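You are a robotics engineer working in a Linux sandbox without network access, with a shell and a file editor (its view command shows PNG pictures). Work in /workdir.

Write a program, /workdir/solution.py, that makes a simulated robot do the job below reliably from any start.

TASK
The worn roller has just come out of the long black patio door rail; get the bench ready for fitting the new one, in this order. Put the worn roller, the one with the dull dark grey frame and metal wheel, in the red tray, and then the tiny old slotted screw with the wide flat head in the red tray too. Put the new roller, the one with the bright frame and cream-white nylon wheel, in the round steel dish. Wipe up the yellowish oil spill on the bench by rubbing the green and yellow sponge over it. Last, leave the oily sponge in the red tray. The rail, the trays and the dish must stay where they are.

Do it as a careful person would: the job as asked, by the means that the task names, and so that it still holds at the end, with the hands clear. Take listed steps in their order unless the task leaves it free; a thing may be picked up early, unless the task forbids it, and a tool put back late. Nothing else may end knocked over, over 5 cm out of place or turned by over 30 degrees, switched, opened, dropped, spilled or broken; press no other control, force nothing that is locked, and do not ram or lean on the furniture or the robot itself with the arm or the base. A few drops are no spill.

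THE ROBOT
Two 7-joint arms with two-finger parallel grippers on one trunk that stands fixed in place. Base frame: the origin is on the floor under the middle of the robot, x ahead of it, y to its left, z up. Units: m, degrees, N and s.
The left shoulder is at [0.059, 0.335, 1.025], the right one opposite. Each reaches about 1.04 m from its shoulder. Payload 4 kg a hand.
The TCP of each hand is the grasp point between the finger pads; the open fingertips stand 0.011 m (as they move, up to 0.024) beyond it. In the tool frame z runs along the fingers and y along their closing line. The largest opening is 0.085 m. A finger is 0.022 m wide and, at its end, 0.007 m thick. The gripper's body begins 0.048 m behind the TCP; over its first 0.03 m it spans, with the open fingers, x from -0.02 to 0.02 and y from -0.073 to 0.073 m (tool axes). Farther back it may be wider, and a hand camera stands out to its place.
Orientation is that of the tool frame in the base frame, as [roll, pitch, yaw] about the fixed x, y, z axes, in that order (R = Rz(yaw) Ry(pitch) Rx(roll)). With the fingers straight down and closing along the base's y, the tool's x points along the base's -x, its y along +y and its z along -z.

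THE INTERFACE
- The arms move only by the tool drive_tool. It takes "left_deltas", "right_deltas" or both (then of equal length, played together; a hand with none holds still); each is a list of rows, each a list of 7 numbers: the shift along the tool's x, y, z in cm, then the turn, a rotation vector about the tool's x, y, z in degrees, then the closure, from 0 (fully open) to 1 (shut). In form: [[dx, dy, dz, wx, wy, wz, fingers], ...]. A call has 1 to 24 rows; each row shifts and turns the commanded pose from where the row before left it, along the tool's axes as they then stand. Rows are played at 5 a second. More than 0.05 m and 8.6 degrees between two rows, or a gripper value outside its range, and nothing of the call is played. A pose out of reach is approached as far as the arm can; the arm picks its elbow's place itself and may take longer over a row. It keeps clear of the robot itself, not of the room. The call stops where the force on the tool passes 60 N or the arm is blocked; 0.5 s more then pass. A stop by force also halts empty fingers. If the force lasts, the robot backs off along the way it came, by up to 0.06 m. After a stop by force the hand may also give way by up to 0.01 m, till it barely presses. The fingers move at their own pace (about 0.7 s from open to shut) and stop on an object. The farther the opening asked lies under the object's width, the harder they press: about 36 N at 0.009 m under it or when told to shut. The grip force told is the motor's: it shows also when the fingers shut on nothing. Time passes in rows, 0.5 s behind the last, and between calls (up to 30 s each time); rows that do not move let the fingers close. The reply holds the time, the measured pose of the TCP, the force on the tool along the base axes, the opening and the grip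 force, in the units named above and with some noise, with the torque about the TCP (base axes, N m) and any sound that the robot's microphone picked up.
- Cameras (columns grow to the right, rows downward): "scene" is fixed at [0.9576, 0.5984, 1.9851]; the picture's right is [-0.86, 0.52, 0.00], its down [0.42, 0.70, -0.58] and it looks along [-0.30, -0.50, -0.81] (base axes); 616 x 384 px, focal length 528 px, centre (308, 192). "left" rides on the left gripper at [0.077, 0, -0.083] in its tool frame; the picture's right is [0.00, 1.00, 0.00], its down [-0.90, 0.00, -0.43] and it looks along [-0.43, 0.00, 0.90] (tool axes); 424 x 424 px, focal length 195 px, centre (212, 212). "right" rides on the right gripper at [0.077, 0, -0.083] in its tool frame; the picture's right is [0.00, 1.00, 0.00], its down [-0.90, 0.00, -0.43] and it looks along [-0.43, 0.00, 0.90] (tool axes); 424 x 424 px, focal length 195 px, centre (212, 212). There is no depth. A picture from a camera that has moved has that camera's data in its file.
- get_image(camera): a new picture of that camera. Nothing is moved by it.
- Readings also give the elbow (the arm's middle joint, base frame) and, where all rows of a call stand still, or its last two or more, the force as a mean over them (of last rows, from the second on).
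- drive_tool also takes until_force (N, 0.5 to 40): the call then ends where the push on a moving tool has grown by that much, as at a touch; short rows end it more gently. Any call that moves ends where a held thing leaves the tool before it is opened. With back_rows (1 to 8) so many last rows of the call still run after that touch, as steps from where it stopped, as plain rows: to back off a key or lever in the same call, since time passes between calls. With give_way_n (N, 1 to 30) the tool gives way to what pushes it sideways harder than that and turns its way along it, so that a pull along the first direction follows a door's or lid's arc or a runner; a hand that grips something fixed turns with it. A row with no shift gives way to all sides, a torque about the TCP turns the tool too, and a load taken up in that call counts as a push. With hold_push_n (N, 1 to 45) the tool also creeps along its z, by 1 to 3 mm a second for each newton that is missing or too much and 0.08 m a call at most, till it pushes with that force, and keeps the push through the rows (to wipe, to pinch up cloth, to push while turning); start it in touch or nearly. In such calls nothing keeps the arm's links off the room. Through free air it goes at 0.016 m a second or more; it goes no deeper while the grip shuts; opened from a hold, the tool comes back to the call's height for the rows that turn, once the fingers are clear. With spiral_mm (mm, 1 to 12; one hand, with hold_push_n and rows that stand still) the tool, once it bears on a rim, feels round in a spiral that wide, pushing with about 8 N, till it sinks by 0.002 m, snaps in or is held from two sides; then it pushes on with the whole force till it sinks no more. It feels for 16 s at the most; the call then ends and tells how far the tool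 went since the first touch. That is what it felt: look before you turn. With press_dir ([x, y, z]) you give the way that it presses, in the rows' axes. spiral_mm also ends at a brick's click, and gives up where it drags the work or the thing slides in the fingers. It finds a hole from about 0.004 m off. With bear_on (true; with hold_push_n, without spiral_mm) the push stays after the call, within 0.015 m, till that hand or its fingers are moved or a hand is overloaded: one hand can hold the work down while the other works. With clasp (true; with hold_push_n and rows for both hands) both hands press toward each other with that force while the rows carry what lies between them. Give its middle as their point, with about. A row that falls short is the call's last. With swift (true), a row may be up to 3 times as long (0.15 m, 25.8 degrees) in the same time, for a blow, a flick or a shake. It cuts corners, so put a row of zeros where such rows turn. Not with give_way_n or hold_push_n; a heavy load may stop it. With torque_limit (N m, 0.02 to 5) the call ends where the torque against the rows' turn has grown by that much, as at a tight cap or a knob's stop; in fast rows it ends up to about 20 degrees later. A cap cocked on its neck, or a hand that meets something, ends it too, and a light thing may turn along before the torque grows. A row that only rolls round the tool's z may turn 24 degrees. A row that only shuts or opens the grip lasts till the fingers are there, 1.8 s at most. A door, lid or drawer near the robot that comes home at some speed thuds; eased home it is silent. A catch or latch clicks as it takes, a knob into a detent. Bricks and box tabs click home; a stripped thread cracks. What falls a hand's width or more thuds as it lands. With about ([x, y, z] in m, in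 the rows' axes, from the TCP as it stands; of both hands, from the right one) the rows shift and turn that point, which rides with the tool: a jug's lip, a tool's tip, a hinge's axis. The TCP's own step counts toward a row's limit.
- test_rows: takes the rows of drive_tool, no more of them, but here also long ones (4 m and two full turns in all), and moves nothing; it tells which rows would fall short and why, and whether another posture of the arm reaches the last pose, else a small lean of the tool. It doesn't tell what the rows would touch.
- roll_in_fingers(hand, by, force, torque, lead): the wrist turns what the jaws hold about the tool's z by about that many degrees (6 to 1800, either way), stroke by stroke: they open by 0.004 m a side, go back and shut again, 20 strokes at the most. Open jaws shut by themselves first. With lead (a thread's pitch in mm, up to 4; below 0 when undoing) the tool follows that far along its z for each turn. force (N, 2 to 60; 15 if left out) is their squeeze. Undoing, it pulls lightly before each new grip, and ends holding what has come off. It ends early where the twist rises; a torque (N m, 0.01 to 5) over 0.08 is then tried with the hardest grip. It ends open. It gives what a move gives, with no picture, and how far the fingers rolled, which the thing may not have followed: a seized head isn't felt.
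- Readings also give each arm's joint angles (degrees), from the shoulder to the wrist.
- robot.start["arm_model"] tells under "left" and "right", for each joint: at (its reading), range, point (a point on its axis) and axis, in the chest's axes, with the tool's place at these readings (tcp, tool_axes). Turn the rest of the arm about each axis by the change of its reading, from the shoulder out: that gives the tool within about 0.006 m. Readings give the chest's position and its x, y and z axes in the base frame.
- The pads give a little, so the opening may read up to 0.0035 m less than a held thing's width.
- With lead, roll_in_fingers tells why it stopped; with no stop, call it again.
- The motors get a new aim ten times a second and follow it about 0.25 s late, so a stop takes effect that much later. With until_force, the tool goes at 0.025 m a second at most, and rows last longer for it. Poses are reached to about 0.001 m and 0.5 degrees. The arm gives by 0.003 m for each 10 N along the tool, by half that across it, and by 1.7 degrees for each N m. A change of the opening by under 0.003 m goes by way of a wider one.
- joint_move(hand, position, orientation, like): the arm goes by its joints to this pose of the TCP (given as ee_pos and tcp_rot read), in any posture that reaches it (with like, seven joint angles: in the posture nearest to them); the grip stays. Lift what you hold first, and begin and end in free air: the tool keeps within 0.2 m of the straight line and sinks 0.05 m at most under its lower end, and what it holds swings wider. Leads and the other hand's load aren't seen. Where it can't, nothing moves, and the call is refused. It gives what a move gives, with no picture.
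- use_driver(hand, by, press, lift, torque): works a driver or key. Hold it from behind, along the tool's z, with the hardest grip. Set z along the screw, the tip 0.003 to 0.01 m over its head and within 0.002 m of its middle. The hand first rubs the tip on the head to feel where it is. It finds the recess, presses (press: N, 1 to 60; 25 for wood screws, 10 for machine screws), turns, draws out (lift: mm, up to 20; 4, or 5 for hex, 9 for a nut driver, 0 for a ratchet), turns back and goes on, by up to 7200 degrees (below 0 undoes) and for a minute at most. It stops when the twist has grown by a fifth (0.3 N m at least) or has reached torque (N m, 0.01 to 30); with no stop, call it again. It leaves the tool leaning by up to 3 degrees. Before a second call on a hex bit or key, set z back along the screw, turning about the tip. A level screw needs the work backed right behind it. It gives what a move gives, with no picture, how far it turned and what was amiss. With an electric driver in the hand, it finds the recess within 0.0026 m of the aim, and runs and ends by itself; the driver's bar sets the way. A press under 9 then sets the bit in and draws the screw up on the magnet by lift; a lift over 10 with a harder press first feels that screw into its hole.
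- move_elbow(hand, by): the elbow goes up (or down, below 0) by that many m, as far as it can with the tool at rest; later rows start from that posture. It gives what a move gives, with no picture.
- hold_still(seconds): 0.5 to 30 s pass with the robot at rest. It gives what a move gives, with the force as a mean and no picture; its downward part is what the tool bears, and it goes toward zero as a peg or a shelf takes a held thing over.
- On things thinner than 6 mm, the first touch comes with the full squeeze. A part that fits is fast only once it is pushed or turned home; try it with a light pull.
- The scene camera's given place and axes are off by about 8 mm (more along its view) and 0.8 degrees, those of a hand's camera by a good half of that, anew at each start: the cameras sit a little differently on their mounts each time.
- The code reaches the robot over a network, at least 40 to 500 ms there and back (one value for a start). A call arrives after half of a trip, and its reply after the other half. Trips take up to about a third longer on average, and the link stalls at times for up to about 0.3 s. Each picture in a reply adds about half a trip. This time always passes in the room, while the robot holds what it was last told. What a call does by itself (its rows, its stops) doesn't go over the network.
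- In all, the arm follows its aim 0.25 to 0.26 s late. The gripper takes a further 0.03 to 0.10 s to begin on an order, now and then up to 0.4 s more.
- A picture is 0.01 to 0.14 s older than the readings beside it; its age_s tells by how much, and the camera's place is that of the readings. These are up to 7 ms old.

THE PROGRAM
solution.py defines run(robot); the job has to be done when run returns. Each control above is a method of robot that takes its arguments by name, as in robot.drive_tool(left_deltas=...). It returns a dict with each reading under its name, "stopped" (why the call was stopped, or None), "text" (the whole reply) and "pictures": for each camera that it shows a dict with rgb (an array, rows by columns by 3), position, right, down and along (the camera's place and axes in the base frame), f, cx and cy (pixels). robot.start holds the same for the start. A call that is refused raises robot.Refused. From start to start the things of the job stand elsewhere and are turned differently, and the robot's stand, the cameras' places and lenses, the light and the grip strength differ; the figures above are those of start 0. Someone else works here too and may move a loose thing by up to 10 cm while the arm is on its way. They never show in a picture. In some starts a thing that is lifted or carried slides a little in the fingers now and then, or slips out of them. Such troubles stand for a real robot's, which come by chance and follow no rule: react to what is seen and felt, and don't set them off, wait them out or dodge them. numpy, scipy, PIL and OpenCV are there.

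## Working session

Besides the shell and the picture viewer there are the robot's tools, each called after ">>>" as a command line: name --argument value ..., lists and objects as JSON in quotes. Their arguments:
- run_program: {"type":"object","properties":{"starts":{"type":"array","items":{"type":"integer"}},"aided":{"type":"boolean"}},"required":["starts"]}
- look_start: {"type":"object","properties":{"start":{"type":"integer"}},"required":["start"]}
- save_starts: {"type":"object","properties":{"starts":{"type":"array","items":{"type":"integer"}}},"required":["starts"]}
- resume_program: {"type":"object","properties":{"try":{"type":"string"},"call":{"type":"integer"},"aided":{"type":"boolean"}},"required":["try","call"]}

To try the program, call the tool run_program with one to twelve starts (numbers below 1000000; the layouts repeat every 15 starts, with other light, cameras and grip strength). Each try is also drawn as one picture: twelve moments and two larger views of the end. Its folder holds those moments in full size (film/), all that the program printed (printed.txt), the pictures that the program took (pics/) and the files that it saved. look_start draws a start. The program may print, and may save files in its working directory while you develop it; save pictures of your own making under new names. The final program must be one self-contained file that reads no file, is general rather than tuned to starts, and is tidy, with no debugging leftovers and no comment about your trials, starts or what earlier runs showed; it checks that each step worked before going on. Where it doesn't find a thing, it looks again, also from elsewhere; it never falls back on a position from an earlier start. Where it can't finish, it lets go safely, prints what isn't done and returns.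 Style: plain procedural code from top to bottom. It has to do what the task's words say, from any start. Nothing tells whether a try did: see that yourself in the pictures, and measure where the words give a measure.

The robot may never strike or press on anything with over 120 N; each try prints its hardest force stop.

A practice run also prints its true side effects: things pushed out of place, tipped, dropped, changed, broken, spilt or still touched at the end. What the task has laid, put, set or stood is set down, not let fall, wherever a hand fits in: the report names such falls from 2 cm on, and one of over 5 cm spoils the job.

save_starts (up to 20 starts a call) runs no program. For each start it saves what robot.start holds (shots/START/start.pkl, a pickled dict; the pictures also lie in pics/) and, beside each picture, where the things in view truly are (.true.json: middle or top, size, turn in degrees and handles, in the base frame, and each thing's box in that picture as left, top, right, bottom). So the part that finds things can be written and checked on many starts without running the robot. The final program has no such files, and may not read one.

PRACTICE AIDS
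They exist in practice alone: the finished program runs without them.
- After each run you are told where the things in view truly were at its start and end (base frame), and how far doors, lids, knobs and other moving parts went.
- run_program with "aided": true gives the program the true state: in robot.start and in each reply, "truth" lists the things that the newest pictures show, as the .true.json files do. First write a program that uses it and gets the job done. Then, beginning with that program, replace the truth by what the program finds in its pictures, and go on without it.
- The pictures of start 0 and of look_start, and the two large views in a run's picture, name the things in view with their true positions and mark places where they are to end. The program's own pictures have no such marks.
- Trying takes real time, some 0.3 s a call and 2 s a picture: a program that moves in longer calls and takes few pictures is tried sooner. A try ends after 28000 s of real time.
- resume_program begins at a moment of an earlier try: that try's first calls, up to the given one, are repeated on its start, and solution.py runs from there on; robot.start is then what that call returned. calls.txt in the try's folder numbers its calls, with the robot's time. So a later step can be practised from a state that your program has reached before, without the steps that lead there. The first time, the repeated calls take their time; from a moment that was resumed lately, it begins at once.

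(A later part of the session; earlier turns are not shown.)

View /workdir/runs/055_start550108/film.png

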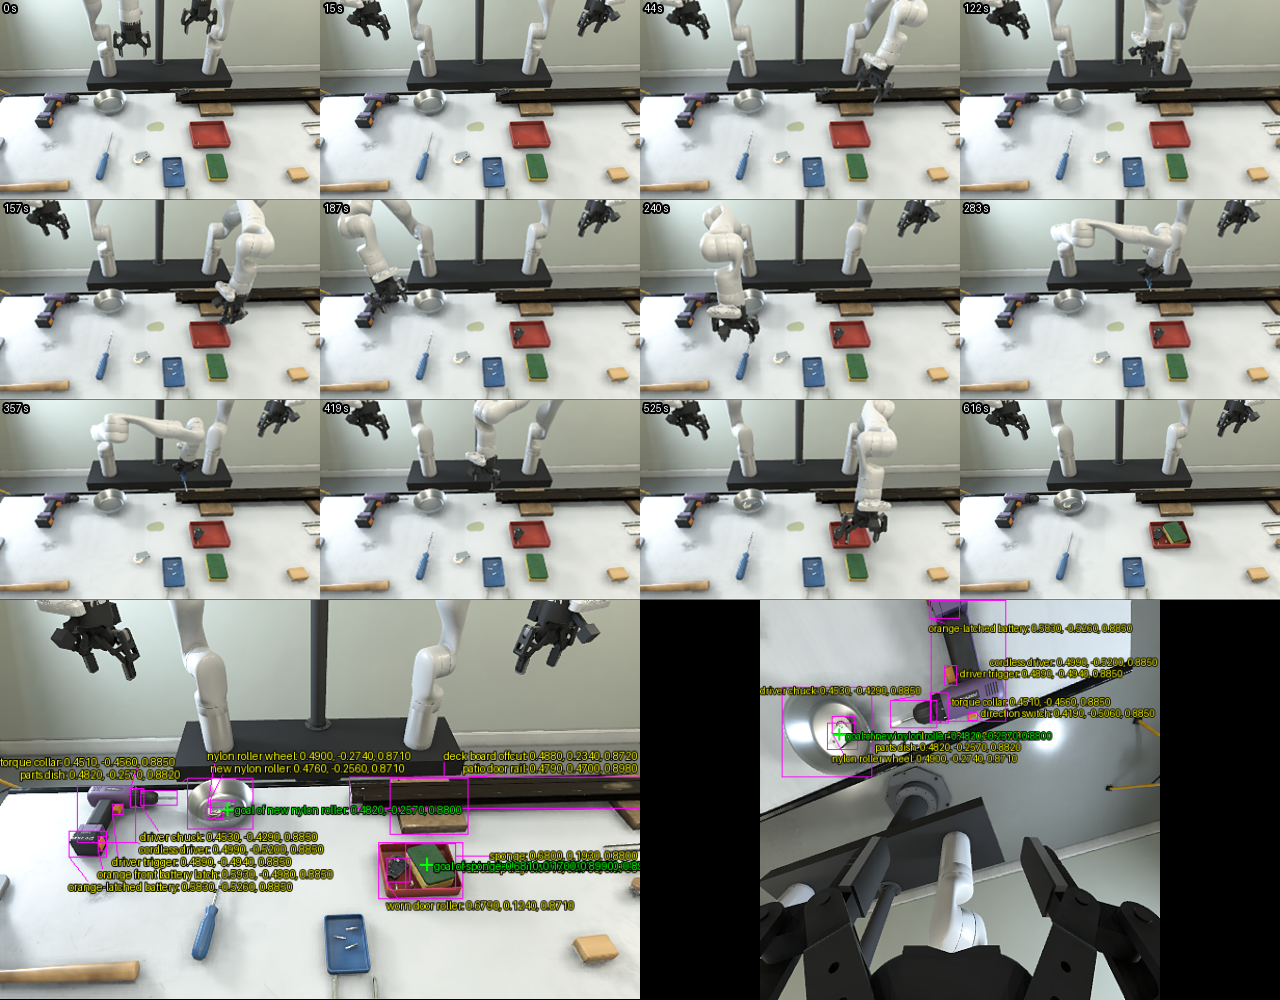

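View /workdir/v/e0.png

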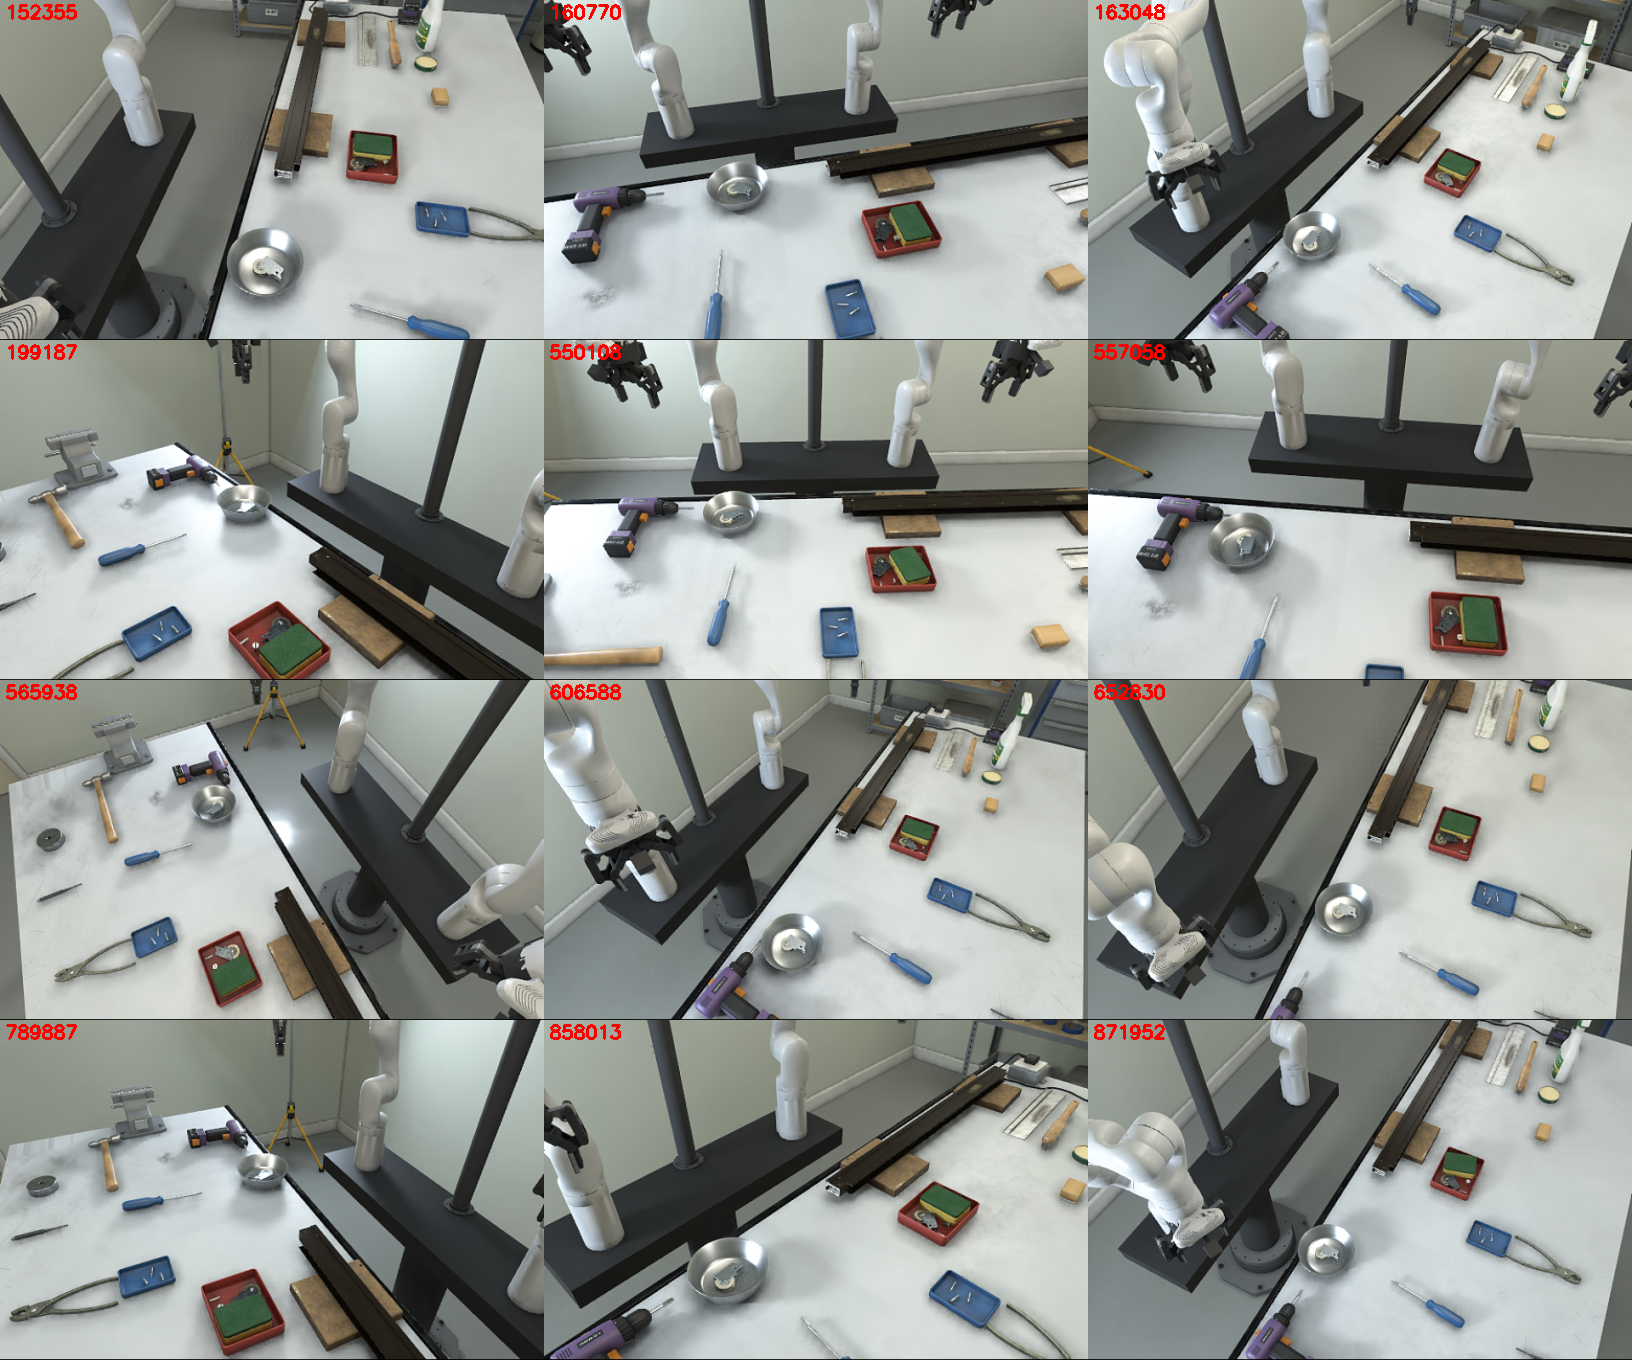

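```bash
cd /workdir && md5sum solution.py clean.py runs/055_start163048/solution.py runs/054_start93080/solution.py && grep -n -E "open\(|imread|imwrite|pickle|truth|DEBUG|debug|np\.load|np\.save|start [0-9]|layout" solution.py; grep -n "^import\|^from" solution.py; grep -n "print(" solution.py; sed -n 1,30p solution.py; tail -70 solution.py
```

```text
b24723ea1c4b0275fd8fdf974a3a7c08  solution.py
b24723ea1c4b0275fd8fdf974a3a7c08  clean.py
b24723ea1c4b0275fd8fdf974a3a7c08  runs/055_start163048/solution.py
b24723ea1c4b0275fd8fdf974a3a7c08  runs/054_start93080/solution.py
7:from contextlib import suppress
8:from functools import lru_cache
9:from itertools import product
11:import cv2
12:import numpy as np
13:from scipy import fft, ndimage
14:from scipy.optimize import least_squares, minimize
15:from scipy.spatial.transform import Rotation
199:def footprint(name):
213:        return [(footprint(name), 0, 2 * top), (rectangle(SHAFT_LENGTH, 0.008) + [SHAFT_LENGTH / 2, 0], 0.01, 0.017)]
214:    return [(footprint(name), 0, top)]
1617:    print(f"The {name} slipped out of the fingers.")
1772:        print("The job is done.")
1774:        print(f"Stopped: {reason}. Not done: {'; '.join(to_do)}.")
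"""Clear the bench for fitting a new patio door roller.

Lengths are in m, angles in degrees. A hand's pose is [x, y, z, heading, pitch]: the heading
points to the side where the hand's camera sits, and the pitch swings the fingers that way.
A thing's place holds "at" (the middle of its foot), "yaw" and "side" (-1 if it lies turned over).
"""
from contextlib import suppress
from functools import lru_cache
from itertools import product

import cv2
import numpy as np
from scipy import fft, ndimage
from scipy.optimize import least_squares, minimize
from scipy.spatial.transform import Rotation

HANDS = ("right", "left")
WIDE_OPEN = 0.085
TOOL_LENGTH = 0.3095                    # from the wrist to the TCP
UPPER_ARM, FOREARM = 0.421, 0.314
LONGEST_SPAN = 0.725                    # from the shoulder to the wrist
CAMERA_AT = np.array([0.077, 0.0, -0.083])
CAMERA_AXES = np.array([[0, 1, 0], [-0.9026, 0, -0.4305], [-0.4305, 0, 0.9026]]).T
USUAL_BENCH_HEIGHT = 0.86               # a first guess; the bench is then felt
MAP_HALF, MAP_CELL, MAP_LAYERS = 0.56, 0.002, 30
SEARCH_RADIUS = 0.45
HEAVIEST = 2.8                          # N; nothing that is to be picked up weighs as much
HOVER = 0.05                            # the last look at a thing is from this far before the grip
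# Where the left camera goes for the look round (the right one mirrors it): ahead, aside, turn, pitch.
SURVEY = [(-0.2, 0.23, 45, 25), (0.02, 0.26, -45, 15), (0.21, 0.18, 0, 30), (0.01, 0.05, 60, 15),

def wipe_spill():
    state["oil"] = state["spill"]
    for _ in range(8):
        try:
            if not state["held"]:
                pick_up("sponge", "oil")
            build_map()
            poses = plan_rub(state["held"])
            if not poses:
                deliver("bench")
                continue
            rub(state["held"]["hand"], poses)
            state["oil"] = oil_left()
            if not len(state["oil"]):
                return
        except Slipped:
            recover()
    raise GiveUp("some oil will not come off")


def check_all():
    """A last look into the tray and the dish; what has come out meanwhile goes back in."""
    places = state["places"]
    for target, names in (("dish", ("new roller",)), ("red tray", ("worn roller", "screw", "sponge"))):
        look_round(places[target]["at"], 0.26, (0,))
        view = watchful_look(state["working"])
        for name in names:
            known, may_be_hidden = places[name], name in ("worn roller", "screw")
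            seen = spot(name, [view], known["at"], 0.06 if name == "screw" else 0.012)
            places[name] = seen or (known if may_be_hidden else search(name, known["at"]))
            if not lies_in(name, target):
                move_to(name, target)


def finish():
    """Sets down whatever is still held and takes the hands clear."""
    try:
        if state["held"]:
            deliver("home" if state["held"]["name"] == "screwdriver" else "bench")
    except (GiveUp, Slipped):
        state["held"] = None
    if state["working"]:
        park(state["working"])


def run(robot):
    state.clear()
    state.update(robot=robot, reading=robot.start, mount={}, bench=USUAL_BENCH_HEIGHT, places={}, map=None, held=None,
                 working=None, opening=dict.fromkeys(HANDS, WIDE_OPEN), scrap=[], sweeps=0)
    to_do = ["worn roller into the red tray", "screw into the red tray", "new roller into the dish",
             "wiping up the oil", "sponge into the red tray", "the last check"]
    try:
        get_to_know_bench()
        move_to("worn roller", "red tray")
        to_do.pop(0)
        find_screw()
        move_to("screw", "red tray")
        to_do.pop(0)
        move_to("new roller", "dish")
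        to_do.pop(0)
        wipe_spill()
        to_do.pop(0)
        move_to("sponge", "red tray")
        to_do.pop(0)
        check_all()
        print("The job is done.")
    except (GiveUp, robot.Refused) as reason:
        print(f"Stopped: {reason}. Not done: {'; '.join(to_do)}.")
    finish()
```

```bash
cd /workdir && for d in runs/*_start0 runs/046_start179836 runs/046_start440400; do echo "== $d: truth-uses $(grep -c truth $d/solution.py): $(grep -E 'Stopped|done|slipped|Error' $d/printed.txt | tail -3 | cut -c1-220 | tr '\n' '|')"; done; grep -c slipped runs/05[45]_*/printed.txt | grep -v ':0'
```

```text
== runs/002_start0: truth-uses 0: 
== runs/009_start0: truth-uses 1: Stopped: no grip on the screw|
== runs/010_start0: truth-uses 1: Stopped: no grip on the sponge|
== runs/011_start0: truth-uses 2: KeyError: 'size'|
== runs/012_start0: truth-uses 2: 
== runs/013_start0: truth-uses 2: 
== runs/014_start0: truth-uses 2: 
== runs/046_start179836: truth-uses 0: Stopped: the bench is not where it was seen. Not done: worn roller into the red tray; screw into the red tray; new roller into the dish; wiping up the oil; sponge into the red tray; the last check.|
== runs/046_start440400: truth-uses 0: The new roller slipped out of the fingers.|Stopped: the new roller is out of reach. Not done: new roller into the dish; wiping up the oil; sponge into the red tray; the last check.|
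```

```bash
cd /workdir && wc -l runs/002_start0/solution.py && head -40 runs/002_start0/solution.py; ls runs | cut -d_ -f1 | uniq -c | tr '\n' ' '
```

```text
49 runs/002_start0/solution.py
import numpy as np, pickle, time, os
from scipy.spatial.transform import Rotation as Rot
S={}
def pose(h):
    r=S['r']; return np.array(r[h+'_ee_pos']), Rot.from_euler('xyz',r[h+'_tcp_rot'],degrees=True).as_matrix()
def down(yaw,tilt=0):
    return Rot.from_euler('z',yaw,degrees=True).as_matrix()@Rot.from_euler('y',-tilt,degrees=True).as_matrix()@np.diag([-1.,1,-1])
def rows(p0,R0,p1,R1,g,step=0.04,ang=8):
    w=Rot.from_matrix(R0.T@R1).as_rotvec()
    n=int(max(1,np.ceil(np.linalg.norm(p1-p0)/step),np.ceil(np.degrees(np.linalg.norm(w))/ang)))
    out=[];R=R0
    for i in range(n):
        out.append([*(R.T@(p1-p0)/n*100),*np.degrees(w/n),g]); R=R@Rot.from_rotvec(w/n).as_matrix()
    return [[float(x) for x in r] for r in out]
def go(robot,h,p,R,g=0,**k):
    rs=rows(*pose(h),np.array(p),R,g)
    for i in range(0,len(rs),24):
        t=time.time()
        S['r']=robot.drive_tool(**{h+'_deltas':rs[i:i+24]},**k)
    q,Q=pose(h); r=S['r']
    print('go',h,np.round(p,3),len(rs),'err',np.round((q-p)*1000,1),np.round(np.degrees(Rot.from_matrix(R.T@Q).as_rotvec()),2),r['stopped'],r['time'],r[h+'_joint angles'],list(r['pictures']),round(time.time()-t,1))
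log=[]
def pic(robot,c):
    t=time.time(); r=robot.get_image(camera=c); log.append(r); print('pic',c,round(time.time()-t,1)); return r
def run(robot):
    S['r']=robot.start
    print(os.getcwd(),[x for x in dir(robot) if x[0]!='_'])
    go(robot,'left',[0.518,0.133,1.02],down(0))
    print(S['r']['text'])
    r=pic(robot,'left'); print(r['text'],r.keys())
    go(robot,'left',[0.518,0.133,0.96],down(20)); pic(robot,'left')
    print(robot.test_rows(left_deltas=[[-50,0,0,0,0,0,0]]))
    go(robot,'left',[0.518,0.133,1.05],down(20))
    go(robot,'left',[0.72,0.2,1.0],down(0)); pic(robot,'left')
    go(robot,'left',[0.72,0.2,1.0],down(0),1); pic(robot,'left'); print(S['r']['text'])
    go(robot,'left',[0.45,0.35,1.1],down(0),0)
    go(robot,'right',[0.65,-0.08,1.0],down(0)); pic(robot,'right')
    go(robot,'right',[0.737,-0.081,0.92],down(0,10)); pic(robot,'right')
    go(robot,'right',[0.80,-0.09,0.93],down(0,20)); pic(robot,'right'); pic(robot,'scene')
    go(robot,'right',[0.65,-0.08,1.0],down(0))
      1 002       1 003       1 005       1 006       1 007       8 008       1 009       1 010       1 011       1 012       1 013       1 014       2 015       2 016       1 017       6 018       1 019       1 020       1 021       8 022       1 023       1 024       1 025       8 026       9 027      10 028       5 029       6 030       6 031      12 032       1 033       1 034       1 035      12 036      10 037       1 038      12 039       1 040       1 041      12 042       6 043       3 044      12 045      12 046       2 047       1 049       1 051       1 052       6 053      12 054      12 055 
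```

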